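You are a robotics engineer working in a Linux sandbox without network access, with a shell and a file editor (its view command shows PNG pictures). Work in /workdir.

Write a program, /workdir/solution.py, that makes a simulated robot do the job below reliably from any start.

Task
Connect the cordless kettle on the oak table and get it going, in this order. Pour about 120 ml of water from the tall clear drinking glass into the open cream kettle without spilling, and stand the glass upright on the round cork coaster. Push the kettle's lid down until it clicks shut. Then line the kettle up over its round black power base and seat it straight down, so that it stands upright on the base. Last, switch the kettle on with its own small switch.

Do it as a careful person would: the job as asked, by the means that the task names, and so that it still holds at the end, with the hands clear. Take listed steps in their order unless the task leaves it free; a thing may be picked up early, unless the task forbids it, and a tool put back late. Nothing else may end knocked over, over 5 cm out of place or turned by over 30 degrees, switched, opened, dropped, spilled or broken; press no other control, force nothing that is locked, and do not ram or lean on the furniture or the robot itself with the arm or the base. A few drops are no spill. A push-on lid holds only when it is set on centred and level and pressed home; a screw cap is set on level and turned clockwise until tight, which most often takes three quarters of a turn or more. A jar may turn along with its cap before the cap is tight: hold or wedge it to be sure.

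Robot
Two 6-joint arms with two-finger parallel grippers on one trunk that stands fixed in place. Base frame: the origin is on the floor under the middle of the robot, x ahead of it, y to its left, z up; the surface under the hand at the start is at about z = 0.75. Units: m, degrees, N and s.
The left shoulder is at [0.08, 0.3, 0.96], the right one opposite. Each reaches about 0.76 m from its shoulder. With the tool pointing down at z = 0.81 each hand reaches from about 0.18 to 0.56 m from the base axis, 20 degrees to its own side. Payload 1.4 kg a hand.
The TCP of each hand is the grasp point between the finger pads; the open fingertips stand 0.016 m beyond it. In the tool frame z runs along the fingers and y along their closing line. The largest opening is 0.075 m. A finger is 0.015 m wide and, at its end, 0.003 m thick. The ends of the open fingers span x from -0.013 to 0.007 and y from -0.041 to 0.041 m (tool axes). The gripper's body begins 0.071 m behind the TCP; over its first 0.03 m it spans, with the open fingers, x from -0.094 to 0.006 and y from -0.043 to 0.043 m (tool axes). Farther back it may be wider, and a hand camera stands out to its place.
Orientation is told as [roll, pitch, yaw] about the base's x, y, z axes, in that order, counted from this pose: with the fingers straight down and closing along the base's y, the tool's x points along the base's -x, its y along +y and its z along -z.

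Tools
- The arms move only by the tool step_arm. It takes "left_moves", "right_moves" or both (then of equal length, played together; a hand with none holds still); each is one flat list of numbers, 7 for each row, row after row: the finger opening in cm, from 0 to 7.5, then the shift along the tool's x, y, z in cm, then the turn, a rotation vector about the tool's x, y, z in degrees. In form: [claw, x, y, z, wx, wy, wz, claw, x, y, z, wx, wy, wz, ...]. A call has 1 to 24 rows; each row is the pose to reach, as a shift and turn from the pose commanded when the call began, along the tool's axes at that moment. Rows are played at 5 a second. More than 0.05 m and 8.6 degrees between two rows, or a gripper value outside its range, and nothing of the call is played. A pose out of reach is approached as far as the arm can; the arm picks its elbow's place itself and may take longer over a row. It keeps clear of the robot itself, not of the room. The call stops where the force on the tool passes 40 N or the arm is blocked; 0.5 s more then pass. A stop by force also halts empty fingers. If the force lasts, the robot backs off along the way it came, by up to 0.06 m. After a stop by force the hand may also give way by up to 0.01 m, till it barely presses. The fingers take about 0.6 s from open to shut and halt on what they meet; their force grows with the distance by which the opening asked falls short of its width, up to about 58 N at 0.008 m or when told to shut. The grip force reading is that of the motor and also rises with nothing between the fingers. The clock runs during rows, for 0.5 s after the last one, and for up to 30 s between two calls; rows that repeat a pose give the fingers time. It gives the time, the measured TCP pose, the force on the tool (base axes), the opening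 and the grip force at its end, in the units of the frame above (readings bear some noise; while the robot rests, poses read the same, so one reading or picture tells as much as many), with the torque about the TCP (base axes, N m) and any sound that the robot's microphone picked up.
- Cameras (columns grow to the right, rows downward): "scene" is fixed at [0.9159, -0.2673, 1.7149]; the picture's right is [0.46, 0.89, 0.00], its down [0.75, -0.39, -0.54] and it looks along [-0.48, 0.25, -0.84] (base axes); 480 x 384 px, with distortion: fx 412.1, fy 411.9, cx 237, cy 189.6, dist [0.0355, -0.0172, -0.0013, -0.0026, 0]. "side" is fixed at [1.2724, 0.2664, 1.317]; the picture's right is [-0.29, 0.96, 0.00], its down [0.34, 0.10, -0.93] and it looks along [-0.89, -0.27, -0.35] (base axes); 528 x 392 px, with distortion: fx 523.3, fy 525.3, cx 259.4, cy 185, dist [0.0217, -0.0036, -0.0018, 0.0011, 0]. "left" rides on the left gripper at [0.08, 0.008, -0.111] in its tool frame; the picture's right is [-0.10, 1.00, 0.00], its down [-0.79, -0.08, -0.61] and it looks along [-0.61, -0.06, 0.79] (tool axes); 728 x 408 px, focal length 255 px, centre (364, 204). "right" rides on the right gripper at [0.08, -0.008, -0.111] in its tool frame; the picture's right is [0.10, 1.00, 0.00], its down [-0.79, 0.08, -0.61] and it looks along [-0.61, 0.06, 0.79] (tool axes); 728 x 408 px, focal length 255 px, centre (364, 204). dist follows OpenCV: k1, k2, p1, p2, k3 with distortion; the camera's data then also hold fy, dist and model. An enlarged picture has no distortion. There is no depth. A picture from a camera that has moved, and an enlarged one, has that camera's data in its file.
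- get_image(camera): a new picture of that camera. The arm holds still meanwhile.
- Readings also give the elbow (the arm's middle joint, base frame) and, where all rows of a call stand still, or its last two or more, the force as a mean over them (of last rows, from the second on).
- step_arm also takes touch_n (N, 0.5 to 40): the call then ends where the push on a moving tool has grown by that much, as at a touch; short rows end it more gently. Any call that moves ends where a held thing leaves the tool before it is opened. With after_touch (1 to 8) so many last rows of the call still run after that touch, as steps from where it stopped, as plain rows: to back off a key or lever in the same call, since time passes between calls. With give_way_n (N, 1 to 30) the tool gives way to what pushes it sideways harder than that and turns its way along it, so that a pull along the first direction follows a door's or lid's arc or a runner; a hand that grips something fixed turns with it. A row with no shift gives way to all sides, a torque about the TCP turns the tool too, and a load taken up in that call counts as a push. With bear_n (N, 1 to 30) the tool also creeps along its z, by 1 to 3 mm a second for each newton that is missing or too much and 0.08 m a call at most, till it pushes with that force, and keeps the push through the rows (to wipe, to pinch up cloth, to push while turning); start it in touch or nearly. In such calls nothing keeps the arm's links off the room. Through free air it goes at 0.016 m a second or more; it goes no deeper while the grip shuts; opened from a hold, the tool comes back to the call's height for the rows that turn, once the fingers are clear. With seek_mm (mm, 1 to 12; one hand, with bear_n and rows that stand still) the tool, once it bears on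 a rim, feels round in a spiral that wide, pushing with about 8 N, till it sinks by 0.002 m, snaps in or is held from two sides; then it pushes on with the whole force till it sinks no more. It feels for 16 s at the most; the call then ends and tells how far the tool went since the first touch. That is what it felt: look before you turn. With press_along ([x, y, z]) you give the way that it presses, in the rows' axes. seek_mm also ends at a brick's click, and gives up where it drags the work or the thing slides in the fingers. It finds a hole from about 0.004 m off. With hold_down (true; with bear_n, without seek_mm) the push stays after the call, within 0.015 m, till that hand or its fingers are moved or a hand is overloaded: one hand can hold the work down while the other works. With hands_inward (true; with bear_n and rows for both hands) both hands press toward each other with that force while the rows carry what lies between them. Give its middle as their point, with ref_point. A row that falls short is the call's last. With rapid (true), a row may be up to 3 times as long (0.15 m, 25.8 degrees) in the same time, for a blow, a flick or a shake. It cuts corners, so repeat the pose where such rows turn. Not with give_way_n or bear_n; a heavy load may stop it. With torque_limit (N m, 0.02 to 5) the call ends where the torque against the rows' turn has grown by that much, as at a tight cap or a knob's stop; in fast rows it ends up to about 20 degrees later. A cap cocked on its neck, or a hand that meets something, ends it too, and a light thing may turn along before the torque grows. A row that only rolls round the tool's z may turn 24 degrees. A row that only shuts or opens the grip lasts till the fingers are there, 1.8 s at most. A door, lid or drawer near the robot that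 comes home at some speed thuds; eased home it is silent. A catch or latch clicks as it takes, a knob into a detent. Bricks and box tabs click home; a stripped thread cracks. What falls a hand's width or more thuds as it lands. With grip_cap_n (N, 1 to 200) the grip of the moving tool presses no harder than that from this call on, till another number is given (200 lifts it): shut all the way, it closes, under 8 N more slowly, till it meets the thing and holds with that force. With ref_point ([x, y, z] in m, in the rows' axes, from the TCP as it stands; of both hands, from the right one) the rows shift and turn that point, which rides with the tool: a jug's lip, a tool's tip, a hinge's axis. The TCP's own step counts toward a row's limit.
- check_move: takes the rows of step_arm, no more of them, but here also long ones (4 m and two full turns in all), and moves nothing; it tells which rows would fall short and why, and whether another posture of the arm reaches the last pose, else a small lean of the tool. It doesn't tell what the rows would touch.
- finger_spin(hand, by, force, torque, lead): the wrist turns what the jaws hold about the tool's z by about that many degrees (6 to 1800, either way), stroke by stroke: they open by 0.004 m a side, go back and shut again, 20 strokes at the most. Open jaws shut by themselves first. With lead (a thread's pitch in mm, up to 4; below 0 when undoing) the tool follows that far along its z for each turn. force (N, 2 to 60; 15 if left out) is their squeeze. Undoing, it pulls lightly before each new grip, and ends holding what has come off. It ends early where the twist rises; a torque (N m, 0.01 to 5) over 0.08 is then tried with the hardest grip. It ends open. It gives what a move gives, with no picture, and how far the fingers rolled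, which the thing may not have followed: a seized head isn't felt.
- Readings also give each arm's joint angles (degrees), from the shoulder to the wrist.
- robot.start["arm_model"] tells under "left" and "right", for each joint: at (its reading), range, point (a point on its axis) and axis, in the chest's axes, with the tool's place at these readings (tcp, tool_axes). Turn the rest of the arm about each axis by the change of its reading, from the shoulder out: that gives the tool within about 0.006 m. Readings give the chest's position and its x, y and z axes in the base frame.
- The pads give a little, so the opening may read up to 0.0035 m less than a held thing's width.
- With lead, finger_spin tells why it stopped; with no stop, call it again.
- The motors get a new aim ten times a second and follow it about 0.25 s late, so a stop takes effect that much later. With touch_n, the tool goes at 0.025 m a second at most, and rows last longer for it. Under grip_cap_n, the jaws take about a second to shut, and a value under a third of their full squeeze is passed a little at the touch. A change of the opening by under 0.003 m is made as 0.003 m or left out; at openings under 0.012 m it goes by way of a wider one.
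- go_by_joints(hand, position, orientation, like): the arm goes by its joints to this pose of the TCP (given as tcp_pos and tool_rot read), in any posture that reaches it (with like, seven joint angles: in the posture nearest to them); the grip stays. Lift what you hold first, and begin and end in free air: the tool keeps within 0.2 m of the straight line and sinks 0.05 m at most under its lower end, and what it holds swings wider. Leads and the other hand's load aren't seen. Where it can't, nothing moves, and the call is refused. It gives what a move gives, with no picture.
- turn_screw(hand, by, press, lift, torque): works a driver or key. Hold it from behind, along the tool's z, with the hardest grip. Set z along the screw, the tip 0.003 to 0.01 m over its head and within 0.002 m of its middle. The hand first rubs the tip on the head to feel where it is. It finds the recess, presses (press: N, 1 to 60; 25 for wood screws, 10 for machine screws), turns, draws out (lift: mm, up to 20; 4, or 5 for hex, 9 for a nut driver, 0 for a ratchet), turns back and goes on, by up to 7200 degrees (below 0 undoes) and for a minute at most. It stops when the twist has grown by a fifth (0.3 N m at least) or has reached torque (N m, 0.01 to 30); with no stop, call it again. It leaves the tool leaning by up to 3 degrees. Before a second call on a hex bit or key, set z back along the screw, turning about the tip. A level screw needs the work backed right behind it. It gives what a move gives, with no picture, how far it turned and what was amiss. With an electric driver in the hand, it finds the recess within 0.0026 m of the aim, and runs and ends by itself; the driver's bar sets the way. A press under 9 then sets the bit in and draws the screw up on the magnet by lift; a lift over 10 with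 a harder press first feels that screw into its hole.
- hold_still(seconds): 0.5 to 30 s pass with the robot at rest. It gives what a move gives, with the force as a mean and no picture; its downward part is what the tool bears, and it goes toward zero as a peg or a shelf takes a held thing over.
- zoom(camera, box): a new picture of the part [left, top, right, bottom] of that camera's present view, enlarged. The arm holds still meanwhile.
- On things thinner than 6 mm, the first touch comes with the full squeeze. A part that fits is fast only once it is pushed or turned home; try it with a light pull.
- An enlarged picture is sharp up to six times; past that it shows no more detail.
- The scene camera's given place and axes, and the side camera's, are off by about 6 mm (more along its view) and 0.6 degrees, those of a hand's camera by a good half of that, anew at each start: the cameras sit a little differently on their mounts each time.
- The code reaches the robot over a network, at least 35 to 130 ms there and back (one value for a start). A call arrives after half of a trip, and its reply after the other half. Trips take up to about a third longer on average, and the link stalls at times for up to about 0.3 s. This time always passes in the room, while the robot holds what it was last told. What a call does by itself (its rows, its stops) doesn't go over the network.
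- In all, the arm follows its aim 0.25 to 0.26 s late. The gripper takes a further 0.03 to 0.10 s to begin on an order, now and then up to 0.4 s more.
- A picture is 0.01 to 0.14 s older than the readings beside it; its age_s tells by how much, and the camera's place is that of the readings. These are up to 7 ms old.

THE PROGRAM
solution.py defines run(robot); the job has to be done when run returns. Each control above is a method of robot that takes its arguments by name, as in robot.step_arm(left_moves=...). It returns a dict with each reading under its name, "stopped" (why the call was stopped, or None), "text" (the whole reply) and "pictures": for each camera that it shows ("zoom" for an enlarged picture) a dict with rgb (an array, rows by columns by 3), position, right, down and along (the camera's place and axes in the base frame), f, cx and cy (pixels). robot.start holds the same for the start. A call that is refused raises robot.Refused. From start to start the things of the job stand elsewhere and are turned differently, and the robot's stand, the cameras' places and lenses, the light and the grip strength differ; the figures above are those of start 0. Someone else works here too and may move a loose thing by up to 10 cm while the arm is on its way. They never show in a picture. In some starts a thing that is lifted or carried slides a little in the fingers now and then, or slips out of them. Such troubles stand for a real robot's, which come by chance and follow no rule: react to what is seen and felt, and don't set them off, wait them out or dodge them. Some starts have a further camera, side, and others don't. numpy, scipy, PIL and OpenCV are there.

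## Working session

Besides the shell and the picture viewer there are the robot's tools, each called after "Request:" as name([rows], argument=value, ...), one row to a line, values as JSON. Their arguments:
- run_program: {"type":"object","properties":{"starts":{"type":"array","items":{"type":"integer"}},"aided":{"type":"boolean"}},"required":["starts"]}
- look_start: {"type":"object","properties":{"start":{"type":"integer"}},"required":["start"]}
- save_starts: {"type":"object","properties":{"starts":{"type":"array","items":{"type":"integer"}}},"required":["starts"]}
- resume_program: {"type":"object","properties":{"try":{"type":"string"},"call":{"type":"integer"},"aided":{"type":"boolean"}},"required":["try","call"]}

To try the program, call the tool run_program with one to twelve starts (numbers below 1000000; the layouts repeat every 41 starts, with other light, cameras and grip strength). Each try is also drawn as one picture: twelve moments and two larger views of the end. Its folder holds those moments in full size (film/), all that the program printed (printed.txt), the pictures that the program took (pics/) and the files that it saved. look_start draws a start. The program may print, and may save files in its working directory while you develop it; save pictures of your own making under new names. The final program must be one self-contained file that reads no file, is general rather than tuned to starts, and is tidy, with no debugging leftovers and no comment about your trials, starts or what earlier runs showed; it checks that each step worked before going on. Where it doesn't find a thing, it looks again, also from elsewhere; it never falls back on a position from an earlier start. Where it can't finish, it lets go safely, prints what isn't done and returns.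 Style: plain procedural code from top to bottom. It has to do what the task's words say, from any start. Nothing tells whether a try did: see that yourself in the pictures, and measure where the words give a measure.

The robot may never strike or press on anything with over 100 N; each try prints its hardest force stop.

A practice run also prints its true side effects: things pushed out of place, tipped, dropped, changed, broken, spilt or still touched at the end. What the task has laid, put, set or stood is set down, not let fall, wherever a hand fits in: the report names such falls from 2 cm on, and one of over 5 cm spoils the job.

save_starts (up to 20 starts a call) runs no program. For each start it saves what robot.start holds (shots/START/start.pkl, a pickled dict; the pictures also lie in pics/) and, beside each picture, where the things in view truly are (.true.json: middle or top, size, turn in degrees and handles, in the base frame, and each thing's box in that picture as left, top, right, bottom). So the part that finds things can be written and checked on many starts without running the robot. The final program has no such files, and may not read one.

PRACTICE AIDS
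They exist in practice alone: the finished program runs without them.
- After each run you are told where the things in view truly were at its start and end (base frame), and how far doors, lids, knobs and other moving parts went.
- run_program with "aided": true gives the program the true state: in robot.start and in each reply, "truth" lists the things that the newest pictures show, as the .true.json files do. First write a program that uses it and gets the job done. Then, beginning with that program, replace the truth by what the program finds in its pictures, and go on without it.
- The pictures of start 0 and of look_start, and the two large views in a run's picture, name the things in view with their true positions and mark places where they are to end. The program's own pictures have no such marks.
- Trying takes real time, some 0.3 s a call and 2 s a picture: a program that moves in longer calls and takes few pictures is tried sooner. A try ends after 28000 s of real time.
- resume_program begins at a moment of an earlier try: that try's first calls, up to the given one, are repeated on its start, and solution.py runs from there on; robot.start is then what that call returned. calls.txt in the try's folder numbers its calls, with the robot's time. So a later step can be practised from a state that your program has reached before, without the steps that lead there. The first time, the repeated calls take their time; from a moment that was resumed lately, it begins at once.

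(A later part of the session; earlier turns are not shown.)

```bash
cd /workdir; cat src/p5.py 2>/dev/null || ls src
```

```text
# ---------------------------------------------------------------- the kettle's place

# With its handle to the left, the kettle is open to the right hand and handy for the left one.
HANDY = at(0.48, 0.02, TABLE) @ rot(2, 95 * DEG)


def sliding_grips():
    """Ways onto the handle and the rim for sliding the kettle round, with opening, width and a cost."""
    slopes = [30, 45, 60] if touches_base(pose("kettle")) else [30, 45]
    aside, down = grid(np.arange(-60, 61, 15) * DEG, np.array(slopes) * DEG)
    handle = at(0.123, 0, 0.11) @ pointing(np.pi + aside, down) @ at(z=0.002)
    grips = [(grip @ at(z=[-0.075, -0.035, 0]), 0.05, 0.023, 0.001 * abs(turn)) for grip, turn in zip(handle, aside)]
    for side in (-1, 1) * (now["lid"] > 0):
        rim = rot(2, side * 142 * DEG) @ at(0.058, 0, 0.184) @ rot(1, -6 * DEG) @ pointing(-side * np.pi / 2, 40 * DEG)
        grips.append((at(z=np.array([0.07, 0.04, 0])) @ rim, 0.04, 0.009, 0.005))
    return grips


def awkwardness(T):
    crowding = sum(np.maximum(0.19 - apart(T, pose(name)), 0) for name in ("glass", "coaster"))
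    return 0.03 * np.abs(wrap(yaw_of(T) - yaw_of(HANDY))) + 0.15 * apart(T, HANDY) + 0.25 * crowding


def handy_paths(least_gain):
    """Paths along which the kettle may be slid nearer to its handy place, and what each of them gains."""
    K = pose("kettle")
    shifts = [(0, 0), (0.04, 0), (-0.04, 0), (0, 0.04), (0.04, 0.04), (-0.04, 0.04)]
    spots = np.vstack([HANDY[:2, 3] + shifts, K[:2, 3]])
    spot, share = grid(np.arange(len(spots)), [1, 0.8, 0.55, 0.3])
    t = np.linspace(0, 1, 9)[1:]
    x, y = K[:2, 3, None, None] + (spots[spot] - K[:2, 3]).T[..., None] * t
    paths = at(x, y, TABLE) @ rot(2, yaw_of(K) + wrap(yaw_of(HANDY) - yaw_of(K)) * share[:, None] * t)
    gains = awkwardness(K) - awkwardness(paths[:, -1])
    return paths[gains > least_gain], gains[gains > least_gain]


def best_stroke(paths, gains):
    """The hand, grip and path that gain most while leaving room; None if there is no room for any."""
    K, best = pose("kettle"), (0.0, None)
    checked = paths[:, -1:] if touches_base(K) else paths
    for hand in HANDS:
        for ways, opening, width, cost in sliding_grips() * (len(paths) > 0):
            merits = rate(hand, (K @ ways)[None], opening, "kettle")
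            if merits[0] > 0:
                merits = np.minimum(merits, rate(hand, checked @ ways[-1], width, "kettle", ways[-1]))
                merits = np.minimum(merits, rate(hand, paths[:, -1:] @ ways[0], opening, "kettle", ways[0]))
                merits = np.where(merits > 0, merits + gains - cost - 0.004 * (hand == "right"), -1)
                if merits.max() > best[0]:
                    best = merits.max(), (hand, ways, opening, width, paths[merits.argmax()])
    return best[1]


def drag(path):
    carry(path, 0.0, 0.012, 4 * DEG)
    if tilt_of(pose("kettle")) > 2.5 * DEG:
        carry([at(*pose("kettle")[:2, 3], TABLE) @ rot(2, yaw_of(pose("kettle")))], 0.0, 0.006, 2 * DEG)


def see_slid_kettle(hand):
    stands_at("kettle", pose("kettle"), 0.012, 7)
    observe("kettle", [look(hand)] + look_at("kettle", [other_hand(hand)]))


def slide_kettle(hand, ways, opening, width, path):
    """Slide the kettle along a path. It twists between the pads and trails; a second move makes up for that."""
    reach(hand, "kettle", ways, opening)
    grasp(hand, "kettle", opening, width)
    drag(path)
    see_slid_kettle(hand)
    grip = now["held"]["grip"] = inv(pose("kettle")) @ tool_pose(hand)
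    rest, out = line(pose("kettle"), path[-1], 0.004, 2 * DEG)[:, None], grip @ now["way_out"][hand]
    free = (rate(hand, rest @ grip, width, "kettle", grip) > 0) & (rate(hand, rest @ out, opening, "kettle", out) > 0)
    rest = rest[np.logical_and.accumulate(free), 0]
    if len(rest) > 2:
        drag(rest)
    let_go()
    see_slid_kettle(hand)
    travel(hand, survey_poses(hand)[0], WIDEST)


def make_handy(needs):
    """Slide the kettle round on the table until the arms have room for all that is still to come."""
    before = np.inf
    for strokes_left in range(4, -1, -1):
        least, present = min(plan()[0] for plan in needs), awkwardness(pose("kettle"))
        if least > (0.012 if present < before - 0.002 else 0) or strokes_left == 0:
            break
        stroke, before = best_stroke(*handy_paths(0.002 if least < 0.004 else 0.007)), present
        if stroke is None:
            break
        slide_kettle(*stroke)
    if least < 0:
        raise RuntimeError("the kettle cannot be brought to a handy place")


def draw_off_base():
    """Slide the kettle, which has come to lean on the rim of its base, down onto the table."""
    K, middle = pose("kettle"), pose("base")[:2, 3]
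    away = np.arctan2(K[1, 3] - middle[1], K[0, 3] - middle[0]) + np.array([0, -25, 25, -45, 45]) * DEG
    spots = np.linspace(K[:2, 3], middle + 0.195 * np.c_[np.cos(away), np.sin(away)], 9)[1:]
    paths = resting("kettle", *spots.T, yaw_of(K))
    stroke = best_stroke(paths, 0.03 - 0.1 * apart(paths[:, -1], K))
    if stroke is None:
        raise RuntimeError("the kettle cannot be taken off the rim of its base")
    slide_kettle(*stroke)


# ---------------------------------------------------------------- pouring

WANTED_DROP = 120e-6 / (np.pi * BORE ** 2)
FULL_GLASS, WATER_PER_METRE = 4.7, 9810 * np.pi * BORE ** 2  # newtons
# The ways onto the glass, the best first: the hand comes level or from above, to one of several grips.
GLASS_WAYS = [at(-np.array(back), 0, height + np.array(up)) @ pointing(0, down * DEG)
              for back, up in (([0.075, 0.04, 0], [0, 0, 0]), ([0.03, 0.02, 0], [0.105, 0.045, 0]))
              for height, down in ((0.1, 24), (0.105, 28), (0.115, 32), (0.095, 20))]
HEADINGS = np.arange(-80, 91, 7) * DEG
# At each tilt of the glass: how far its lip is past the kettle's middle, and how high over the rim.
POUR_TILTS = np.array([0, 30, 50, 62, 75, 91]) * DEG
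POUR_LIP = [-0.1, -0.085, -0.055, -0.022, -0.02, -0.02], [0.06, 0.06, 0.06, 0.048, 0.04, 0.04]


def pour_poses(toward, spin, tilt):
    past, over = [np.interp(tilt, POUR_TILTS, values) for values in POUR_LIP]
    lip = at(*pose("kettle")[:3, 3]) @ rot(2, toward) @ at(past, 0, KETTLE_HEIGHT + over)
    return lip @ rot(1, tilt) @ at(-GLASS_RADIUS, 0, -GLASS_HEIGHT) @ rot(2, spin)


def plan_pour(grip):
    """The merit of the best way to pour, its direction, and how the hand is turned against that."""
    toward, spin = grid(np.arange(60, 131, 7) * DEG, np.arange(-55, -4, 10) * DEG)
    poses = pour_poses(toward[:, None], spin[:, None], POUR_TILTS)
    merits = rate("right", poses @ grip, 2 * GLASS_RADIUS, "glass", grip, FULL_GLASS)
    merits = np.minimum(merits, 2 * (0.047 - sinkage("right", poses[:, -2], "glass", grip, FULL_GLASS)))
    as_before = (toward == now["poured_by"][0]) & (spin == now["poured_by"][1])
    best = np.argmax(merits + 0.003 * (as_before - np.abs(spin + 30 * DEG)) - 0.001 * np.abs(toward - 100 * DEG))
    return merits[best], toward[best], spin[best]


def glass_merits(T, ways):
    """For each of HEADINGS, how well the hand can take the glass at T, or leave it there."""
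    spots, grip = at(*T[:3, 3]) @ rot(2, HEADINGS)[:, None], ways[-1]
    empty = supposing("glass", T, rate, "right", spots @ ways, WIDEST, "glass")
    laden = rate("right", at(z=np.array([0.025, 0.04])) @ spots @ grip, 2 * GLASS_RADIUS, "glass", grip, FULL_GLASS)
    return np.minimum(empty, laden)


def over_coaster(ways):
    """The merit of the best way to hold the glass just over the coaster, and that pose."""
    top = pose("coaster") @ at(z=COASTER_HEIGHT)
    merits, poses = glass_merits(top, ways), at(*top[:2, 3], top[2, 3] + 0.028) @ rot(2, HEADINGS)
    best = np.argmax(merits - 0.001 * np.abs(HEADINGS - 40 * DEG))
    return merits[best], poses[best]


def on_show(grip, used=()):
    """A free pose, away from those used already, in which the glass is held up to the left hand's camera."""
    x, y, z, heading = grid([0.41, 0.37, 0.45, 0.5], [-0.17, -0.13, -0.22, -0.27], [0.06, 0.12], [60, 45, 30])
    poses = at(x, y, TABLE + z) @ rot(2, heading * DEG)
    merits = rate("right", poses[:, None] @ grip, 2 * GLASS_RADIUS, "glass", grip, FULL_GLASS)
    first, *others = [np.linalg.norm((poses - T)[:, :3, 3], axis=1) for T in [poses[0], *used]]
    return poses[np.argmax(merits - 0.03 * first - sum(0.01 * (gaps < 0.045) for gaps in others) + 1e-5 * heading)]


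def plan_glass(to_pour=True):
    """The merit, heading and ways for taking the glass, such that they suit the coaster and the pouring too."""
    options = []
    for rank, ways in enumerate(GLASS_WAYS):
        merit, goal = over_coaster(ways)
        if to_pour:
            merit, goal = min(merit, plan_pour(ways[-1])[0]), on_show(ways[-1])
        merits = np.minimum(glass_merits(pose("glass"), ways), merit + 0.003)
        options += [(merit - 0.0007 * rank - 0.001 * abs(heading - yaw_of(goal)), heading, ways, goal)
                    for merit, heading in zip(merits, HEADINGS) if merit > 0]
    for option in sorted(options, key=lambda option: -option[0]):
        _, heading, ways, goal = option
        paths = carry_paths(at(*pose("glass")[:2, 3], TABLE + 0.03) @ rot(2, heading), goal)[0]
        if rate("right", paths @ ways[-1], 2 * GLASS_RADIUS, "glass", ways[-1], FULL_GLASS).max() > 0:
            return option
    return -1, None, None, None


def look_at_hold(highest=0.128):
    """Correct the grip's height if the right camera shows that the glass has slid down; gives that view."""
    view, held = look("right"), now["held"]
    rim, clear = rim_between_fingers(view, *held["grip"][2, 3] + np.array([0.008, 0.072]))
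    if clear > 0.2:
        held["grip"] = at(z=GLASS_HEIGHT - rim) @ held["grip"]
        follow()
    if held["grip"][2, 3] > highest:
        raise RuntimeError("the glass has slid down in the fingers")
    return view


def take_glass(to_pour):
    """Set the left hand to watch, then take the glass with the right one and lift it."""
    merit, heading, ways, goal = plan_glass(to_pour)
    if merit < 0:
        raise RuntimeError("there is no way to take the glass")
    stops = list(at(*pose("glass")[:3, 3]) @ rot(2, heading) @ ways)
    if to_pour:
        stops += list(pour_poses(*plan_pour(ways[-1])[1:], POUR_TILTS) @ ways[-1])
    watch("left", "glass", goal, stops + [goal @ ways[-1]])
    now["x"][SLOT["glass"]][5] = heading
    reach("right", "glass", ways, WIDEST)
    grasp("right", "glass", WIDEST, 0.059)
    lift(0.035, glass_weight())
    look_at_hold()


def glass_weight():
    return FULL_GLASS - WATER_PER_METRE * (now["full"] - now["level"])


def wedges():
    """Tilts of the glass, and the levels at which the water stops running out at them."""
    tilts, x = np.linspace(60, 89, 200)[:, None] * DEG, np.linspace(-BORE, BORE, 200)
    depth = GLASS_HEIGHT - GLASS_FLOOR + 0.003 / np.cos(tilts) - (BORE - x) * np.tan(tilts)
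    levels = GLASS_FLOOR + np.average(np.maximum(depth, 0), 1, np.sqrt(np.maximum(BORE ** 2 - x ** 2, 0)))
    return tilts[:, 0], np.minimum.accumulate(levels)


def tilt_that_keeps(level):
    tilts, levels = wedges()
    return np.interp(-level, -levels, tilts)


def read_level(readings, cameras, lowest, highest, enough):
    """Add readings of the water's level by one camera after another; gives it once enough of them agree, else None."""
    for camera in cameras:
        level, clear = water_level(look_at("glass", [camera])[0], lowest, highest)
        readings.append((level, max(clear - 0.06, 0)))
        levels, weights = np.array(readings).T
        lead = np.where(np.abs(levels - levels[:, None]) < 0.004, 1, -1) @ weights
        if lead.max() > enough:
            return levels[np.argmax(lead + 0.01 * weights)]
    return None


def level_at_first():
    """Read the level in the standing glass; if it does not show, take one hand after the other nearer."""
    readings = []
    level = read_level(readings, ["right", "left"] + fixed_cameras(), 0.058, 0.14, 0.35)
    for hand in HANDS:
        if level is None:
            watch(hand, "glass", pose("glass"), [tool_pose(other_hand(hand))])
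            observe("glass", [look(hand)])
            level = read_level(readings, [hand], 0.058, 0.14, 0.25)
            travel(hand, survey_poses(hand)[0], WIDEST)
    if level is None:
        raise RuntimeError("the water's level is not to be seen")
    return level


def show_glass(used=()):
    """Hold the glass up to the left camera and let the water settle; gives how far it has turned between the pads."""
    axis, now["trim"]["right"] = now["held"]["grip"][2, :3], np.zeros(6)
    carry(way_to(on_show(now["held"]["grip"], used)))
    call("hold_still", seconds=2.5)
    observe_held([look_at_hold()] + look_at("glass", ["left"]))
    return np.linalg.norm(now["held"]["grip"][2, :3] - axis)


def level_in_hand(expected, doubt):
    """Read the level in the shown glass, if need be against other backgrounds; the last resort is the one expected."""
    readings, used = [], []
    for _ in range(3):
        if used:
            show_glass(used)
        used.append(pose("glass"))
        level = read_level(readings, ["left"] + fixed_cameras(), expected - doubt, expected + doubt, 0.16)
        if level is not None:
            return level
    print("The water's level does not show clearly; it is reckoned from what was seen before and the glass's tilt.")
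    return expected


def bring_to_kettle():
    """Hold the glass beside the kettle, ready to pour; gives the direction and the turn of the hand for that."""
    for _ in range(4):
        merit, toward, spin = plan_pour(now["held"]["grip"])
        if merit < 0:
            raise RuntimeError("there is no room to pour")
        carry(way_to(pour_poses(toward, spin, 0.0)))
        look_at_hold()
        if observe("kettle", look_at("kettle", ["left"])) < 0.015:
            return toward, spin
    raise RuntimeError("the kettle does not stay in its place")


def tip_glass(toward, spin, tilt):
    """Tip the glass over the kettle, wait while the water runs, and right it again."""
    before, slow = glass_weight(), min(tilt_that_keeps(now["level"]) - 3 * DEG, tilt - 3 * DEG)
    after = FULL_GLASS - WATER_PER_METRE * WANTED_DROP
    try:
        carry(pour_poses(toward, spin, np.linspace(0, slow, 16)))
        ahead = np.clip(slow - tilt_of(pose("glass")), -4 * DEG, 4 * DEG)
        aims = np.linspace(slow, tilt + ahead - 0.7 * DEG, 8)
        carry(pour_poses(toward, spin, aims), np.linspace(before, after, 8), 0.004, 1 * DEG)
        for _ in range(5):
            call("hold_still", seconds=1.0)
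            follow()
            lacking = tilt - tilt_of(pose("glass"))
            if lacking < 0.25 * DEG:
                break
            aims = aims[-1:] + min(lacking, 1.5 * DEG)
            carry(pour_poses(toward, spin, aims), None, 0.004, 1 * DEG)
        call("hold_still", seconds=2.0)
    finally:
        follow()
        now["tipped"] = tilt_of(pose("glass"))
< truncated lines 313-324 >
..."] = level_at_first()
    make_handy([plan_glass, plan_lid, plan_carry])
    take_glass(True)
    show_glass()
    if now["tipped"] is None:
        now["full"] = now["level"] = level_in_hand(now["level"], 0.007)
    else:
        now["level"] = level_in_hand(now["level"] + 0.008, 0.024)
    goal = now["full"] - WANTED_DROP
    for _ in range(8):
        if now["level"] < goal + 0.0022:
            print(f"Poured about {(now['full'] - now['level']) / WANTED_DROP * 120:.0f} ml.")
            return
        now["poured_by"] = bring_to_kettle()
        tip_glass(*now["poured_by"], tilt_that_keeps(goal + 0.11 * (now["level"] - goal)) + now["lag"])
        # A glass that has turned between the pads was tipped less than was thought, which teaches little.
        turned = show_glass()
        now["level"] = level_in_hand(now["level"] + 0.13 * turned, 0.015 + 0.13 * turned)
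        lacking = now["tipped"] - now["lag"] - tilt_that_keeps(now["level"])
        now["lag"] += 0.6 * np.clip(lacking, -3 * DEG, (1 if turned < 1.5 * DEG else 0.2) * DEG)
    raise RuntimeError("the water is not down to its mark")


def plan_coaster():
    grip = now["held"]["grip"]
    merit, goal = over_coaster(np.array([grip @ now["way_out"]["right"], grip]))
    if merit < 0:
        raise RuntimeError("the coaster is out of reach")
    return goal


def stand_glass():
    """Stand the glass in the middle of the coaster, and see that it is there."""
    if now["held"] is None:
        if apart(pose("glass"), pose("coaster")) < 0.014:
            return
        take_glass(False)
    else:
        goal = plan_coaster()
        watch("left", "coaster", goal, np.array([pose("glass"), goal]) @ now["held"]["grip"])
        observe("coaster", look_at("coaster", ["left"]))
    for _ in range(4):
        goal = plan_coaster()
        carry(way_to(goal))
        views = [look_at_hold(GLASS_HEIGHT)] + look_at("glass", ["left"], 0.04)
        observe_held(views)
        moved = observe("coaster", views)
        learn_trim("right")
        if moved < 0.015:
            break
    # The soft arm reaches a little farther out as it comes down.
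    spot = pose("coaster")[:2, 3] - 0.005 * unit((pose("coaster") - arm_root("right"))[:2, 3])
    set_down(at(*spot, TABLE + COASTER_HEIGHT - 0.001) @ rot(2, yaw_of(goal)))
    let_go()
    views = [look("right")] + look_at("glass", ["left"], 0.04)
    observe("coaster", views)
    observe("glass", views)
    if apart(pose("glass"), pose("coaster")) > 0.014:
        raise RuntimeError("the glass is not in the middle of the coaster")
    travel("right", survey_poses("right")[0], WIDEST)


# ---------------------------------------------------------------- the lid

def best_of(paths, opening, cost):
    """The merit of the best of some paths on the kettle for the left hand, and that path."""
    merits = rate("left", pose("kettle") @ paths, opening, "kettle")
    best = np.argmax(merits - cost)
    return merits[best], paths[best]


def plan_lid():
    """Both fingertips come up behind the open lid and push it along its arc."""
    aside, down = grid(np.arange(-40, 41, 10) * DEG, np.array([30, 40, 50]) * DEG)
    lids = lid_pose(LID_OPEN - np.array([0, 0, 8, 16, 24]) * DEG)
    spots = lids @ at(-0.02, 0, 0.204 + np.array([0.07, 0.025, 0, 0, 0]))
    paths = at(*spots[:, :3, 3].T) @ pointing(np.pi + aside, down)[:, None] @ at(z=-0.014)
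    return best_of(paths, 0.06, 0.004 * np.abs(aside) + 0.004 * np.abs(down - 40 * DEG))


def plan_press():
    heading, down = grid(np.arange(0, 360, 15) * DEG, np.array([45, 55, 65, 75]) * DEG)
    paths = at(-0.008, 0, 0.203 + np.array([0.06, 0.015, 0])) @ pointing(heading, down)[:, None] @ inv(TCP_TO_TIP)
    return best_of(paths, 0.05, -0.005 * down)


def press_until_click(hand, T, depths):
    """Press straight down from a pose, a little deeper each time; tells whether something clicked."""
    clicks = now["clicks"]
    for depth in depths:
        move(hand, at(z=-depth) @ T, 0.005)
        if now["clicks"] > clicks:
            break
    return now["clicks"] > clicks


def see_lid():
    """Settle from the pictures whether the lid is open or down, by which outline finds more edges."""
    for _ in range(3):
        views = look_at("kettle", list(HANDS) + fixed_cameras())
        kept, lid = snapshot(), now["lid"]
        edges, seen = {0.0: 0.0, LID_OPEN: 15.0}, False
        for angle in edges:
            set_lid(angle)
            merits = []
            for view in views:
                merits.append(take_in(view, "kettle"))
                edges[angle] += outline_scores(view, "kettle")[0].sum()
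            seen = seen or convincing(merits)
            restore(kept)
        set_lid(max(edges, key=edges.get) if seen else lid)
        if observe("kettle", views) < 0.015 and seen:
            return
    raise RuntimeError("the lid is not clearly to be seen")


def shut_lid():
    """Push the lid over; unless it has clicked by then, press it home."""
    clicks = now["clicks"]
    see_lid()
    if now["lid"] > 0:
        make_handy([plan_lid])
        path = plan_lid()[1]
        reach("left", "kettle", path[:2], 0.06)
        drive("left", joints_for("left", pose("kettle") @ path[2:]), 0.008, 3 * DEG)
        call("hold_still", seconds=1.0)
        leave("left", pose("kettle") @ path[0])
        see_lid()
    if now["lid"] == 0 and now["clicks"] == clicks:
        make_handy([plan_press])
        path = plan_press()[1]
        reach("left", "kettle", path[:2], 0.05)
        press_until_click("left", pose("kettle") @ path[2], np.arange(0.005, 0.031, 0.005))
        leave("left", pose("kettle") @ path[0])
        see_lid()
    if now["lid"] > 0:
        raise RuntimeError("the lid is still open")


# ---------------------------------------------------------------- the base

FULL_KETTLE = 11.3  # newtons
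# The fingers pinch the handle and stand against the wall with their tips, which bears the kettle's leverage.
CARRY_WAYS = at([0.112, 0.09, 0.068], 0, [0.222, 0.155, 0.125]) @ pointing(np.pi, 50 * DEG) @ inv(TCP_TO_TIP)
SEAT_YAWS = np.arange(170, 256, 5) * DEG


def taking_merit():
    return rate("left", (pose("kettle") @ CARRY_WAYS)[None], 0.045, "kettle")[0]


def plan_switch():
    """The merit of the best way for the shut fingers down onto the switch's paddle, and that path."""
    aside, down, roll = [a * DEG for a in grid(np.arange(-90, 91, 15), np.arange(35, 76, 10), np.arange(-40, 41, 20))]
    turns = pointing(np.pi + aside, down) @ rot(2, roll)
    paths = SWITCH @ at(0.004, 0, np.array([0.053, 0.025, 0.003])) @ turns[:, None] @ inv(TCP_TO_TIP)
    cost = 0.003 * np.abs(aside) + 0.005 * np.abs(down - 45 * DEG) + 0.005 * np.abs(roll)
    clear = rate("left", pose("kettle") @ paths[:, :2], 0.0) > 0
    return best_of(paths[clear], 0.0, cost[clear]) if clear.any() else (-1, None)


def plan_seat(grip):
    """The merit of the best way to turn the kettle on its base, with its switch in reach, and that pose."""
    seats = at(*pose("base")[:2, 3], TABLE + BASE_SEAT) @ rot(2, SEAT_YAWS)[:, None]
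    laden = rate("left", at(z=np.array([0.024, 0.036])) @ seats @ grip, 0.02, "kettle", grip, FULL_KETTLE)
    merits = np.minimum(laden, [supposing("kettle", seat, taking_merit) for seat in seats[:, 0]])
    sunk = sinkage("left", seats[:, 0], "kettle", grip, FULL_KETTLE)
    for i in np.argsort(0.15 * sunk + 0.005 * np.abs(SEAT_YAWS - 220 * DEG) - merits):
        if merits[i] > 0 and supposing("kettle", seats[i, 0], plan_switch)[0] > 0.012:
            return merits[i], seats[i, 0]
    return merits.max(), seats[merits.argmax(), 0]


def plan_carry():
    """The merit of taking the kettle, with its lid down, where it stands and carrying it to its base."""
    grip, lid = CARRY_WAYS[-1], now["lid"]
    now["lid"] = 0.0
    merit, seat = plan_seat(grip)
    paths = carry_paths(at(z=0.045) @ upright(pose("kettle")), at(z=0.024) @ seat)[0]
    merit = min(merit, taking_merit(), rate("left", paths @ grip, 0.02, "kettle", grip, FULL_KETTLE).max())
    now["lid"] = lid
    return min(merit, 2 * (0.084 - sinkage("left", paths[0, 0], "kettle", grip, FULL_KETTLE))), seat


def off_centre():
    return (pose("kettle") - pose("base"))[:2, 3]


def is_seated():
    """Whether the kettle stands in its base. A lean that comes back at each seating is put up with more and more."""
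    return np.linalg.norm(off_centre()) < 0.007 and tilt_of(pose("kettle")) < (4.75 + 0.75 * now["seatings"]) * DEG


def look_at_seat():
    """Update the held kettle and its base from all sides; gives how far the base has gone."""
    views = [look(camera, (pose("base") @ at(z=0.07))[:3, 3], 0.19) for camera in ["right"] + fixed_cameras()]
    views.insert(0, look("left"))
    observe_held(views)
    return observe("base", views)


def seat_kettle():
    """Carry the kettle over its base, line it up and lower it; if it lands off centre, lift it and aim off."""
    if is_seated():
        return
    if touches_base(pose("kettle")) and taking_merit() < 0:
        draw_off_base()
    if not touches_base(pose("kettle")):
        make_handy([plan_carry])
    stops = np.array([pose("kettle"), at(z=0.03) @ plan_carry()[1]]) @ CARRY_WAYS[-1]
    watch("right", "base", at(z=0.06) @ pose("base"), stops)
    if not touches_base(pose("kettle")):
        observe("base", look_at("base", ["right"]))
    reach("left", "kettle", CARRY_WAYS, 0.045)
    set_opening("left", 0.028)
    move("left", pose("kettle") @ at(-0.015) @ CARRY_WAYS[-1], 0.005)
    grasp("left", "kettle", 0.045, 0.021)
    lift(0.045, FULL_KETTLE)
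    observe_held([look("left")] + look_at("kettle", ["right"] + fixed_cameras()))
    if now["held"]["grip"][2, 3] > CARRY_WAYS[-1, 2, 3] + 0.018:
        raise RuntimeError("the kettle has slid down in the fingers")
    learn_trim("left")
    drift = np.zeros(2)
    for _ in range(4):
        for _ in range(4):
            merit, seat = plan_seat(now["held"]["grip"])
            if merit < 0:
                raise RuntimeError("the base is out of reach")
            seat = at(*-drift) @ seat
            carry(np.concatenate([way_to(at(z=0.024) @ seat), [at(z=0.036) @ seat]]), None, 0.045, 8 * DEG)
            look_at_seat()
            learn_trim("left")
            if np.linalg.norm(off_centre() + drift) < 0.006:
                break
        set_down(at(*pose("base")[:2, 3] - drift, seat[2, 3]) @ rot(2, yaw_of(seat)))
        look_at_seat()
        if is_seated():
            break
        drift = np.clip(drift + off_centre(), -0.015, 0.015)
        lift(0.036, FULL_KETTLE)
    else:
        raise RuntimeError("the kettle does not land in the middle of its base")
    let_go()
    now["seatings"] += 1
    views = [look("left")] + look_at("base", ["right"] + fixed_cameras(), 0.05)
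    observe("base", views)
    observe("kettle", views)
    if not is_seated():
        raise RuntimeError("the kettle is not seated on its base")


# ---------------------------------------------------------------- the switch

def lamp_is_lit():
    """Whether the left camera shows the blue lamp on the switch's paddle."""
    paddle = pose("kettle") @ SWITCH
    view = look("left", paddle[:3, 3], 0.04)
    corners = project(view, place(paddle, rings((0.016, 0.003), (0.016, -0.012))))
    inside = cv2.fillConvexPoly(np.zeros_like(view["free"]), cv2.convexHull(corners.astype(np.int32)), 1)
    red, _, blue = view["rgb"][inside > 0].T
    return np.sum(blue - red > 35) > 0.001 * len(red) + 5


def switch_on():
    """Press the paddle down with the shut fingers until it clicks, and see that its lamp stays lit."""
    seat_kettle()
    merit, path = plan_switch()
    if merit < 0:
        raise RuntimeError("the switch is out of reach")
    reach("left", "kettle", path[:2], 0.0)
    if not lamp_is_lit():
        press_until_click("left", pose("kettle") @ path[2], np.arange(0.002, 0.017, 0.002))
    leave("left", pose("kettle") @ path[0])
    if not lamp_is_lit():
        raise RuntimeError("the switch's lamp is not lit")


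# ---------------------------------------------------------------- the job

# Each step in words, its function, and the things that must be seen before it is tried again.
STEPS = [("pouring the water into the kettle", pour, ["kettle", "glass"]),
         ("standing the glass on the coaster", stand_glass, ["glass"]),
         ("shutting the lid", shut_lid, ["kettle"]),
         ("seating the kettle on its base", seat_kettle, ["kettle"]),
         ("switching the kettle on", switch_on, ["kettle"])]


def begin(robot):
    now.update(robot=robot, reply=robot.start, clicks=0, wall=0.475, wanted={}, held=None)
    now.update(full=None, level=None, tipped=None, poured_by=(None, None), lag=0.35 * DEG, seatings=0)
    now.update(aim={hand: read_pose(hand) for hand in HANDS}, trim={hand: np.zeros(6) for hand in HANDS},
               opening=dict.fromkeys(HANDS, WIDEST), way_out=dict.fromkeys(HANDS), shunned={hand: [] for hand in HANDS})
    begin_estimate()
    now["whole"] = {camera: make_view(camera, picture) for camera, picture in robot.start["pictures"].items()}
    for hand in HANDS:
        rise(hand)
        see_fingers(now["whole"][hand])


def put_back():
    """Stand what is held where it was taken; or right where it is, if that is near or there is no way."""
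    held = now["held"]
    if held["weight"] > 0 and still_held():
        follow()
        here, goal = pose(held["name"]), held["home"]
        try:
            if apart(here, goal) > 0.03:
                carry(np.concatenate([way_to(at(z=0.025) @ goal), [at(z=0.037) @ goal]]), None, 0.04, 8 * DEG)
        except RuntimeError as trouble:
            print(f"The {held['name']} cannot be taken back: {trouble}.")
        if still_held():
            here = pose(held["name"])
            set_down(resting(held["name"], here[0, 3], here[1, 3], yaw_of(here)))


def withdraw(hand):
    draw_back(hand)
    travel(hand, survey_poses(hand)[0], WIDEST)


def clear_hands():
    """Put down and let go of what is held, and take both hands up and away."""
    actions = [(put_back,), (let_go,)] if now["held"] else []
    for action, *arguments in actions + [(withdraw, hand) for hand in HANDS]:
        try:
            action(*arguments)
        except (RuntimeError, now["robot"].Refused) as trouble:
            print(f"Trouble with clearing the hands: {trouble}.")


def run(robot):
    begin(robot)
    for number, (words, step, needed) in enumerate(STEPS):
        for attempt in range(7):
            try:
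                know_all()
                if attempt:
                    survey(WORK, needed)
                step()
                break
            except (RuntimeError, robot.Refused) as trouble:
                print(f"Trouble with {words}: {trouble}.")
                clear_hands()
        else:
            print("Not done: " + "; ".join(words for words, _, _ in STEPS[number:]) + ".")
            return
    clear_hands()
    print("All steps are done.")
```

```bash
cd /workdir; sed -n 305,330p src/p5.py; echo ------; cat src/p4.py
```

```text
            if lacking < 0.25 * DEG:
                break
            aims = aims[-1:] + min(lacking, 1.5 * DEG)
            carry(pour_poses(toward, spin, aims), None, 0.004, 1 * DEG)
        call("hold_still", seconds=2.0)
    finally:
        follow()
        now["tipped"] = tilt_of(pose("glass"))
        now["level"] = min(now["level"], np.interp(now["tipped"] - now["lag"], *wedges()))
        if still_held():
            carry(pour_poses(toward, spin, np.linspace(now["tipped"], 0, 16)), glass_weight())


def pour():
    """Pour in a few goes, reading the level after each and learning from it how far to tip."""
    if now["tipped"] is None:
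        see_lid()
        if now["lid"] == 0:
            raise RuntimeError("the kettle is not open")
        now["full"] = now["level"] = level_at_first()
    make_handy([plan_glass, plan_lid, plan_carry])
    take_glass(True)
    show_glass()
    if now["tipped"] is None:
        now["full"] = now["level"] = level_in_hand(now["level"], 0.007)
    else:
------


# ---------------------------------------------------------------- looking

# The parts of the table in which the things are searched, as two corners each.
AREAS = {"kettle": ((0.3, -0.22), (0.72, 0.4)), "base": ((0.27, 0.08), (0.72, 0.5)),
         "coaster": ((0.33, -0.46), (0.8, 0.0)), "bowl": ((0.25, -0.5), (0.65, -0.15)),
         "glass": ((0.22, -0.45), (0.78, 0.03))}
WORK = ["kettle", "base", "coaster", "glass"]
MIDDLE = {"kettle": (0.13, 0.22), "base": (0.01, 0.16), "coaster": (0.0, 0.13), "glass": (0.09, 0.14)}


def see_fingers(view):
    """Correct a hand camera's mount by where it shows its own wide open fingers."""
    take_in(dict(view, free=np.ones_like(view["free"]), maps={}), "fingers")
    view["free"] = free_of_robot(view)


def look(camera, around=None, radius=None):
    """A new view from a camera: all that it sees, or enlarged around a point."""
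    if around is None:
        view = make_view(camera, call("get_image", camera=camera)["pictures"][camera])
        if read_opening(camera) > WIDEST - 0.001:
            see_fingers(view)
        return view
    whole = dict(now["whole"][camera], joints={hand: read_joints(hand) for hand in HANDS})
    spot = place(inv(camera_pose(whole)), np.array([around]))[0]
    size = np.array(whole["rgb"].shape[1::-1])
    half = np.minimum(size * np.maximum(radius * whole["f"][0] / np.linalg.norm(spot) / size[1], 1 / 12), size / 2)
    middle = np.clip(to_pixels(whole, spot), half, size - half)
    box = np.r_[middle - half, middle + half].round().astype(int).tolist()
    return make_view(camera, call("zoom", camera=camera, box=box)["pictures"]["zoom"])


def fixed_cameras():
    return [camera for camera in ("scene", "side") if camera in now["whole"]]


def look_at(name, cameras, more=0.0):
    height, radius = MIDDLE[name]
    return [look(camera, (pose(name) @ at(z=height))[:3, 3], radius + more) for camera in cameras]


def survey(names, needed):
    """Find these things from above the table, with a second try from other places."""
    for spot in range(2):
        for hand in HANDS:
            if not holds(hand):
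                travel(hand, survey_poses(hand)[spot], WIDEST)
        views = [look(hand) for hand in HANDS] + [look("right", (0.47, -0.2, 0.82), 0.2)]
        for camera in fixed_cameras():
            views += [look(camera, (0.5, -0.22, 0.82), 0.25), look(camera, (0.5, 0.15, 0.87), 0.3)]
        near = {name: pose(name)[:2, 3] + [[-0.14], [0.14]] for name in now["known"] if spot == 0}
        names = [name for name in names if not find(name, views, *near.get(name, AREAS[name]))]
        if not names:
            break
    if set(names) & set(needed):
        raise RuntimeError("not found: " + ", ".join(names))


def know_all():
    missing = [name for name in AREAS if name not in now["known"]]
    if set(missing) & set(WORK):
        survey(missing, WORK)
        now["wall"] = max(now["wall"], pose("base")[1, 3] + 0.165)


def convincing(merits):
    """Whether two views are sure of a thing, or one is and the others do not outweigh it."""
    return sum(merit > SURE for merit in merits) > 1 or min(max(merits), sum(merits)) > SURE


def observe(name, views):
    """Update a standing thing from new views, and from more if need be; gives how far it has gone."""
    before, views = pose(name), list(views)
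    loosen(name, spread([0.0015, 0.0015, 0], [0, 0, name == "kettle"]))
    kept = snapshot()
    merits = [take_in(view, name) for view in views]
    for camera in list(HANDS) + fixed_cameras():
        if not convincing(merits) and all(view["camera"] != camera for view in views):
            views += look_at(name, [camera], 0.1)
            merits.append(take_in(views[-1], name))
    if convincing(merits) and unlike(before, pose(name)) > 0.015:
        # The thing has moved, so its old place must not be used to correct the cameras.
        T = pose(name)
        restore(kept)
        stands_at(name, T, 0.012, 5)
        merits = [take_in(view, name) for view in views]
    if not convincing(merits):
        restore(kept)
        faintly_there = min(merits) > -0.06 and max(merits) > 0
        if not find(name, views, before[:2, 3] - 0.13, before[:2, 3] + 0.13) and not faintly_there:
            raise RuntimeError(f"the {name} is not where it was")
    return unlike(before, pose(name))


def watch(hand, name, T, other_poses):
    """Bring the idle hand's camera to see a thing at T, out of the way of the other hand at the given poses."""
    target = (T @ at(z=MIDDLE[name][0]))[:3, 3]
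    x, y, z, dip = grid([0.2, 0.26, 0.32, 0.42], HANDS[hand] * np.array([-0.04, 0.03, 0.1, 0.17, 0.25]),
                        [0.98, 1.04, 1.1, 1.17], np.array([12, 18]) * DEG)
    eyes = np.c_[x, y, z][:, None]
    down = np.arctan2(z - target[2], np.hypot(target[0] - x, target[1] - y))
    poses = at(x, y, z) @ pointing(np.arctan2(target[1] - y, target[0] - x), down + dip) @ at(*-CAMERA_SPOT)
    rays = eyes + np.linspace(0.05, 0.7, 12)[:, None] * (target - eyes)
    centres, radii = arm_balls(hand, joints_for(hand, poses))
    centres, radii = np.concatenate([centres, poses[:, None, :3, 3]], 1), np.r_[radii, 0.05]
    other = other_hand(hand)
    busy = joints_for(other, np.asarray(other_poses))
    room = np.min([room_at(hand, poses, WIDEST)] + [(from_arm(other, q, centres) - radii).min(1) / 2 for q in busy], 0)
    gaps = [from_thing(thing, pose(thing), rays) for thing in {"kettle", "bowl"} & now["known"]]
    sight = np.min(gaps + [from_arm(other, busy[-1], rays)], (0, 2))
    distance = np.linalg.norm(target - eyes[:, 0], axis=1)
    merit = np.minimum(sight, 0.04) - 0.03 * np.abs(down - 38 * DEG) - 0.05 * distance
    travel(hand, poses[np.argmax(merit - 5 * np.maximum(0.025 - room, 0))], WIDEST)


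# ---------------------------------------------------------------- holding

def holds(hand):
    return now["held"] is not None and now["held"]["hand"] == hand


def look_again(hand, name):
    if observe(name, [look(hand)]) > 0.025:
        raise RuntimeError(f"the {name} has been moved")


def reach(hand, name, ways, opening):
    """Bring the tool to the last of some poses on a thing, looking at the thing from each of them."""
    travel(hand, pose(name) @ ways[0], opening, name)
    now["way_out"][hand] = inv(ways[-1]) @ ways[0]
    for way in list(ways[1:]) + [ways[-1]]:
        look_again(hand, name)
        learn_trim(hand)
        move(hand, pose(name) @ way, 0.015)


def grasp(hand, name, opening, width):
    """Shut the fingers and check by their gap that they hold the thing."""
    set_opening(hand, 0.0)
    now["held"] = {"hand": hand, "name": name, "grip": inv(pose(name)) @ tool_pose(hand), "home": pose(name),
                   "opening": opening, "width": width, "weight": 0.0}
    if not still_held():
        raise RuntimeError(f"the fingers have missed the {name}")


def still_held():
    return abs(read_opening(now["held"]["hand"]) - now["held"]["width"]) < 0.006


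def follow(slide=0.001, degrees=0.5):
    """Tie the held thing to its hand in the estimate; it may have slid and turned that much between the pads."""
    hand, name, grip = [now["held"][key] for key in ("hand", "name", "grip")]
    nudges = 1e-5 * np.vstack([np.zeros(SIZE + 6), np.eye(SIZE + 6)])
    x = now["x"] + nudges[:, :SIZE]
    tools = stand(hand, x) @ links(hand, read_joints(hand) + x[:, SLOT[hand]][:, :6])[3]
    sixes = np.array([six_of(T) for T in tools @ pose_of(nudges[:, SIZE:]) @ inv(grip)])
    J = wrap(sixes[1:] - sixes[0]).T / 1e-5
    A = np.eye(SIZE)
    A[SLOT[name]] = J[:, :SIZE]
    slip = J[:, SIZE:] * spread([slide, 0.3 * slide, slide], [0.4 * degrees, degrees, 0.4 * degrees])
    now["x"] = now["x"].copy()
    now["x"][SLOT[name]] = sixes[0]
    now["P"] = A @ now["P"] @ A.T + 1e-12 * np.eye(SIZE)
    now["P"][SLOT[name], SLOT[name]] += slip @ slip.T


def observe_held(views):
    """Update from new views how the held thing lies in the hand."""
    held = now["held"]
    kept = snapshot()
    for drop, slide, degrees in ((0, 0.004, 3), (0.005, 0.012, 8), (0.035, 0.012, 8)):
        loosen(held["hand"], np.r_[np.full(6, 0.2 * DEG), np.zeros(12)])
        follow(slide, degrees)
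        now["x"][SLOT[held["name"]]][2] -= drop
        merits = [take_in(view, held["name"]) for view in views]
        if convincing(merits):
            held["grip"] = inv(pose(held["name"])) @ tool_pose(held["hand"])
            return
        restore(kept)
    raise RuntimeError(f"the {held['name']} is not seen in the hand")


def carry(poses, weights=None, step=0.03, angle=6 * DEG):
    """Take the held thing through some poses, aiming off for the weight that the arm bears at each."""
    held = now["held"]
    hand = held["hand"]
    weights = np.broadcast_to(held["weight"] if weights is None else weights, len(poses))
    q = joints_for(hand, np.asarray(poses) @ held["grip"])
    held["weight"] = weights[-1]
    drive(hand, q, step, angle, sag_of(hand, q, held["name"], held["grip"]) * weights[:, None])
    if not still_held():
        raise RuntimeError(f"the {held['name']} has slipped from the fingers")
    follow()


def upright(T):
    return at(*T[:3, 3]) @ rot(2, yaw_of(T))


def lift(height, weight):
    """Raise the held thing to an upright pose, taking up its weight bit by bit."""
    T = pose(now["held"]["name"])
    poses = np.concatenate([[T], line(T, at(z=height) @ upright(T), height / 8.5)])
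    carry(poses, weight * np.minimum(np.linspace(0.2, 1.5, len(poses)), 1), 0.012, 2.5 * DEG)


def carry_paths(start, goal):
    """Ways from one upright pose to another, straight or bowed, turning early or late, and their costs."""
    dx, dy, up, late = [a[:, None] for a in grid([0, -0.06, 0.06], [0, -0.06, 0.06], [0, 0.05, 0.12], [1, 0.5, 2])]
    t = np.linspace(0, 1, 15)[1:]
    bow, (x, y, z), shift = 4 * t * (1 - t), start[:3, 3], (goal - start)[:3, 3]
    climb = 1 - (1 - t) ** 4 if shift[2] > 0 else t ** 2
    spots = at(x + t * shift[0] + bow * dx, y + t * shift[1] + bow * dy, z + climb * shift[2] + bow * up)
    turns = rot(2, yaw_of(start) + wrap(yaw_of(goal) - yaw_of(start)) * t ** late)
    return spots @ turns, (0.02 * np.hypot(dx, dy) + 0.15 * up + 0.0003 * (late != 1))[:, 0]


def way_to(goal):
    """The best way for the held thing to an upright pose."""
    held = now["held"]
    paths, costs = carry_paths(upright(pose(held["name"])), goal)
    merits = rate(held["hand"], paths @ held["grip"], held["width"], held["name"], held["grip"], held["weight"])
    if merits.max() < 0:
        raise RuntimeError(f"there is no free way for the {held['name']}")
    return paths[np.argmax(merits - costs)]


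def set_down(goal):
    """Lower the held thing straight onto its place, until that bears all its weight."""
    held = now["held"]
    weights = held["weight"] * np.r_[np.ones(5), np.linspace(0.8, 0, 5)]
    for _ in range(6):
        height = pose(held["name"])[2, 3] - goal[2, 3]
        carry(at(z=height * np.r_[np.linspace(0.8, 0, 5), np.zeros(5)]) @ goal, weights, 0.007, 2 * DEG)
        sunk = goal[2, 3] - pose(held["name"])[2, 3]
        if sunk < 0.008:
            break
        # The arm has sagged on, so the thing is still in the air: it sits higher in the fingers than was thought.
        held["grip"] = at(z=-sunk) @ held["grip"]
        follow()


def leave(hand, T):
    now["way_out"][hand] = None
    move(hand, T)


def draw_back(hand):
    if now["way_out"][hand] is not None:
        leave(hand, tool_pose(hand) @ now["way_out"][hand])


def let_go():
    """Ease the arm, open the fingers and draw them back the way they came."""
    held = now["held"]
    hand = held["hand"]
    follow()
    now["held"], now["trim"][hand] = None, np.zeros(6)
    stands_at(held["name"], pose(held["name"]), 0.006, 4)
    drive(hand, true_joints(hand))
    set_opening(hand, held["opening"])
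    draw_back(hand)
```

```bash
cd /workdir; grep -n "def water_level" -A45 src/p2.py; grep -n "def convincing" -B2 -A12 src/p*.py; cat dev/x_weak.py; cat dev/harness.py
```

```text
402:def water_level(view, lowest, highest):
403-    """The height of the water over the glass's foot, taken from the rim if that shows, and how clear it is.
404-
405-    The surface shows as a disc that is greener and darker than what lies beyond its far and near edges.
406-    """
407-    if take_in(view, "glass") <= 0:
408-        return 0.0, -1.0
409-    heights = GLASS_HEIGHT + np.arange(-0.012, 0.012, 0.00025)
410-    uv, normals, up = ring_pixels(view, 0.029, heights, False)
411-    rim, rim_clear = clearest(heights, mean_in_view(*edge_scores(view, uv, normals, np.full(72, RIM), 1.2), up ** 2))
412-    heights = np.arange(lowest, highest, 0.00025)
413-    uv, normals, up = ring_pixels(view, BORE - 0.0003, heights, True)
414-    logs = cv2.GaussianBlur(np.log(view["rgb"] + 20), (0, 0), 0.8)
415-    steps = np.mean([sample(logs, uv + k * normals) - sample(logs, uv - k * normals) for k in (1.5, 2.5)], 0)
416-    scores = 0.7 * np.tanh((steps[..., 0] - steps[..., 1]) / 0.02) + 0.3 * np.tanh(steps.mean(-1) / 0.06)
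417-    arcs = [mean_in_view(scores, sample(view["free"], uv), np.maximum(side * up, 0)) for side in (-1, 1)]
418-    water, clear = clearest(heights, np.minimum(*arcs))
419-    if rim_clear > 0.12 + 20 * abs(rim - GLASS_HEIGHT):
420-        return water - rim + GLASS_HEIGHT, clear
421-    return water, 0.6 * clear
src/p4.py-66-
src/p4.py-67-
src/p4.py:68:def convincing(merits):
src/p4.py-69-    """Whether two views are sure of a thing, or one is and the others do not outweigh it."""
src/p4.py-70-    return sum(merit > SURE for merit in merits) > 1 or min(max(merits), sum(merits)) > SURE
src/p4.py-71-
src/p4.py-72-
src/p4.py-73-def observe(name, views):
src/p4.py-74-    """Update a standing thing from new views, and from more if need be; gives how far it has gone."""
src/p4.py-75-    before, views = pose(name), list(views)
src/p4.py-76-    loosen(name, spread([0.0015, 0.0015, 0], [0, 0, name == "kettle"]))
src/p4.py-77-    kept = snapshot()
src/p4.py-78-    merits = [take_in(view, name) for view in views]
src/p4.py-79-    for camera in list(HANDS) + fixed_cameras():
src/p4.py-80-        if not convincing(merits) and all(view["camera"] != camera for view in views):

# injector: unclear level readings
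_wl = water_level; _W = dict(n=0, m=0)
def water_level(view, lo, hi):
    r = _wl(view, lo, hi); kind = int(abs(now["robot"].start["pictures"]["scene"]["position"][0]) * 1e4) % 2
    if now["held"] is None:
        _W['m'] += 1
        if kind and _W['m'] <= len(fixed_cameras()) + 2: return r[0], 0.0
    elif now["tipped"] is not None:
        _W['n'] += 1
        if _W['n'] <= 2 * (len(fixed_cameras()) + 1): return r[0], min(r[1], 0.0)
    return r


# ======== development harness (not part of the final program)
import pickle, time, traceback, zlib
np.set_printoptions(precision=3, suppress=True, linewidth=200)
H = dict(log=[], truth={}, t0=time.time(), n=0)
TN = {'kettle': 'kettle', 'base': 'kettle base', 'coaster': 'coaster', 'glass': 'tall glass', 'bowl': 'sugar bowl'}
def note_truth(r):
    for t in r.get("truth") or []:
        H["truth"][t["name"] + ("_top" if "top" in t else "")] = dict(t, n=H['n'])
def slim(r):
    r = {k: v for k, v in r.items() if k != 'truth'}
    if r.get('pictures'):
        r['pictures'] = {c: dict(p, rgb=cv2.imencode('.png', np.asarray(p['rgb'], np.uint8))[1].tobytes()) for c, p in r['pictures'].items()}
    return r
class Spy:
    def __init__(s, robot):
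        s.r = robot; s.start = robot.start; s.Refused = robot.Refused; note_truth(robot.start)
        H['log'].append(dict(name='start', kw={}, r=slim(robot.start), truth=dict(H['truth'])))
    def __getattr__(s, name):
        def f(**kw):
            r = getattr(s.r, name)(**kw); H['n'] += 1; note_truth(r)
            H['log'].append(dict(name=name, kw=kw, r=slim(r), truth=dict(H['truth']), aim=dict(now.get('aim', {})), wanted=dict(now.get('wanted', {})),
                state={k: (now[k].copy() if hasattr(now[k], 'copy') else now[k]) for k in ('x', 'P', 'known', 'lid', 'held') if k in now} if r.get('pictures') else dict(x=now['x'].copy())))
            odd = [l for l in r['text'].split('\n') if l.startswith('heard') or 'out of reach' in l]
            if odd or r.get('stopped'): say('!!', r.get('stopped') or '', odd)
            return r
        return f
TR = []
def say(*a): TR.append('#%d %.0fs ' % (H['n'], now['reply']['time']) + ' '.join(map(str, a)))
def terr(name):
    t = H['truth'].get(TN[name])
    if t is None or name not in now['known']: return ''
    c = (pose(name) @ (at(0.0315, 0, 0.1) if name == 'kettle' else at(z=0.088 * (name == 'glass'))))[:3, 3]
    return 'est %s y%.0f t%.1f | true err %s foot %.3f y%.0f t%.1f age %d' % (pose(name)[:3, 3], yaw_of(pose(name)) / DEG, tilt_of(pose(name)) / DEG, ((c - t['centre'])[:2] * 1000).round(), t['foot_top_z'][0], t['yaw'], t['tilt'], H['n'] - t['n'])
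MER = []
def wrapf(fn, show):
    f = globals()[fn]
    def g(*a, **k):
        if fn in ('observe', 'observe_held', 'find', 'see_lid'): del MER[:]
        try: r = f(*a, **k)
        except Exception as e: say(fn, 'RAISED', repr(e)[:150], ' '.join(MER) if fn[0] == 'o' else ''); raise
        t = show(r, *a)
        if t is not None: say(fn, t)
        return r
    globals()[fn] = g
def gr(): g = now['held']['grip']; return 'grip %s down %.1f roll %.1f w %.4f' % ((g[:3, 3] * 1000).round(), -np.arcsin(g[2, 2]) / DEG, np.arcsin(g[2, 1]) / DEG, read_opening(now['held']['hand']))
wrapf('take_in', lambda r, v, n: MER.append('%s:%.2f' % (v['camera'][:2], r)) if n != 'fingers' else None)
wrapf('find', lambda r, n, *a: '%s %s %s %s' % (n, r, ' '.join(MER[-8:]), terr(n)))
wrapf('observe', lambda r, n, *a: '%s %.0fmm %s %s' % (n, r * 1000, ' '.join(MER[:5]), terr(n)))
wrapf('observe_held', lambda r, *a: '%s %s %s' % (' '.join(MER), gr(), terr(now['held']['name'])))
wrapf('see_lid', lambda r, *a: '%.0f' % (now['lid'] / DEG))
wrapf('grasp', lambda r, h, n, *a: '%s %s %s' % (h, n, gr()))
wrapf('let_go', lambda r: '')
wrapf('learn_trim', lambda r, h: '%.0fmm %s' % (r * 1000, (now['trim'][h] / DEG).round(1)))
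wrapf('water_level', lambda r, v, *a: '%s %.1f clear %.2f' % (v['camera'], r[0] * 1000, r[1]))
wrapf('tip_glass', lambda r, *a: '%s tipped %.1f predicted %.1f' % ((np.array(a) / DEG).round(1), now['tipped'] / DEG, 1000 * now['level']))
wrapf('level_in_hand', lambda r, *a: '%.1f (expected %.1f)' % (1000 * r, 1000 * a[0]))
wrapf('rim_between_fingers', lambda r, *a: 'grip %.0f clear %.2f' % (1000 * (now['held']['grip'][2, 3] + GLASS_HEIGHT - r[0]), r[1]) if r[1] > 0.12 else None)
wrapf('lamp_is_lit', lambda r: str(r))
wrapf('carry', lambda r, *a: 'W %.1f lag %.0fmm %s' % (now['held']['weight'], 1000 * np.linalg.norm(read_pose(now['held']['hand'])[:3, 3] - now['aim'][now['held']['hand']][:3, 3]), terr(now['held']['name'])))
wrapf('press_until_click', lambda r, *a: str(r))
real_run = run
def run(robot):
    try: real_run(Spy(robot))
    except Exception: traceback.print_exc(file=__import__('sys').stdout)
    finally:
        pickle.dump(H['log'], open('log.pkl', 'wb')); open('trace.txt', 'w').write('\n'.join(TR) + '\n'); print('calls', H['n'], 'sim', now['reply']['time'], 'real %.0f cpu %.0f MB %d' % (time.time() - H['t0'], time.process_time(), __import__('resource').getrusage(0).ru_maxrss >> 10))
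```

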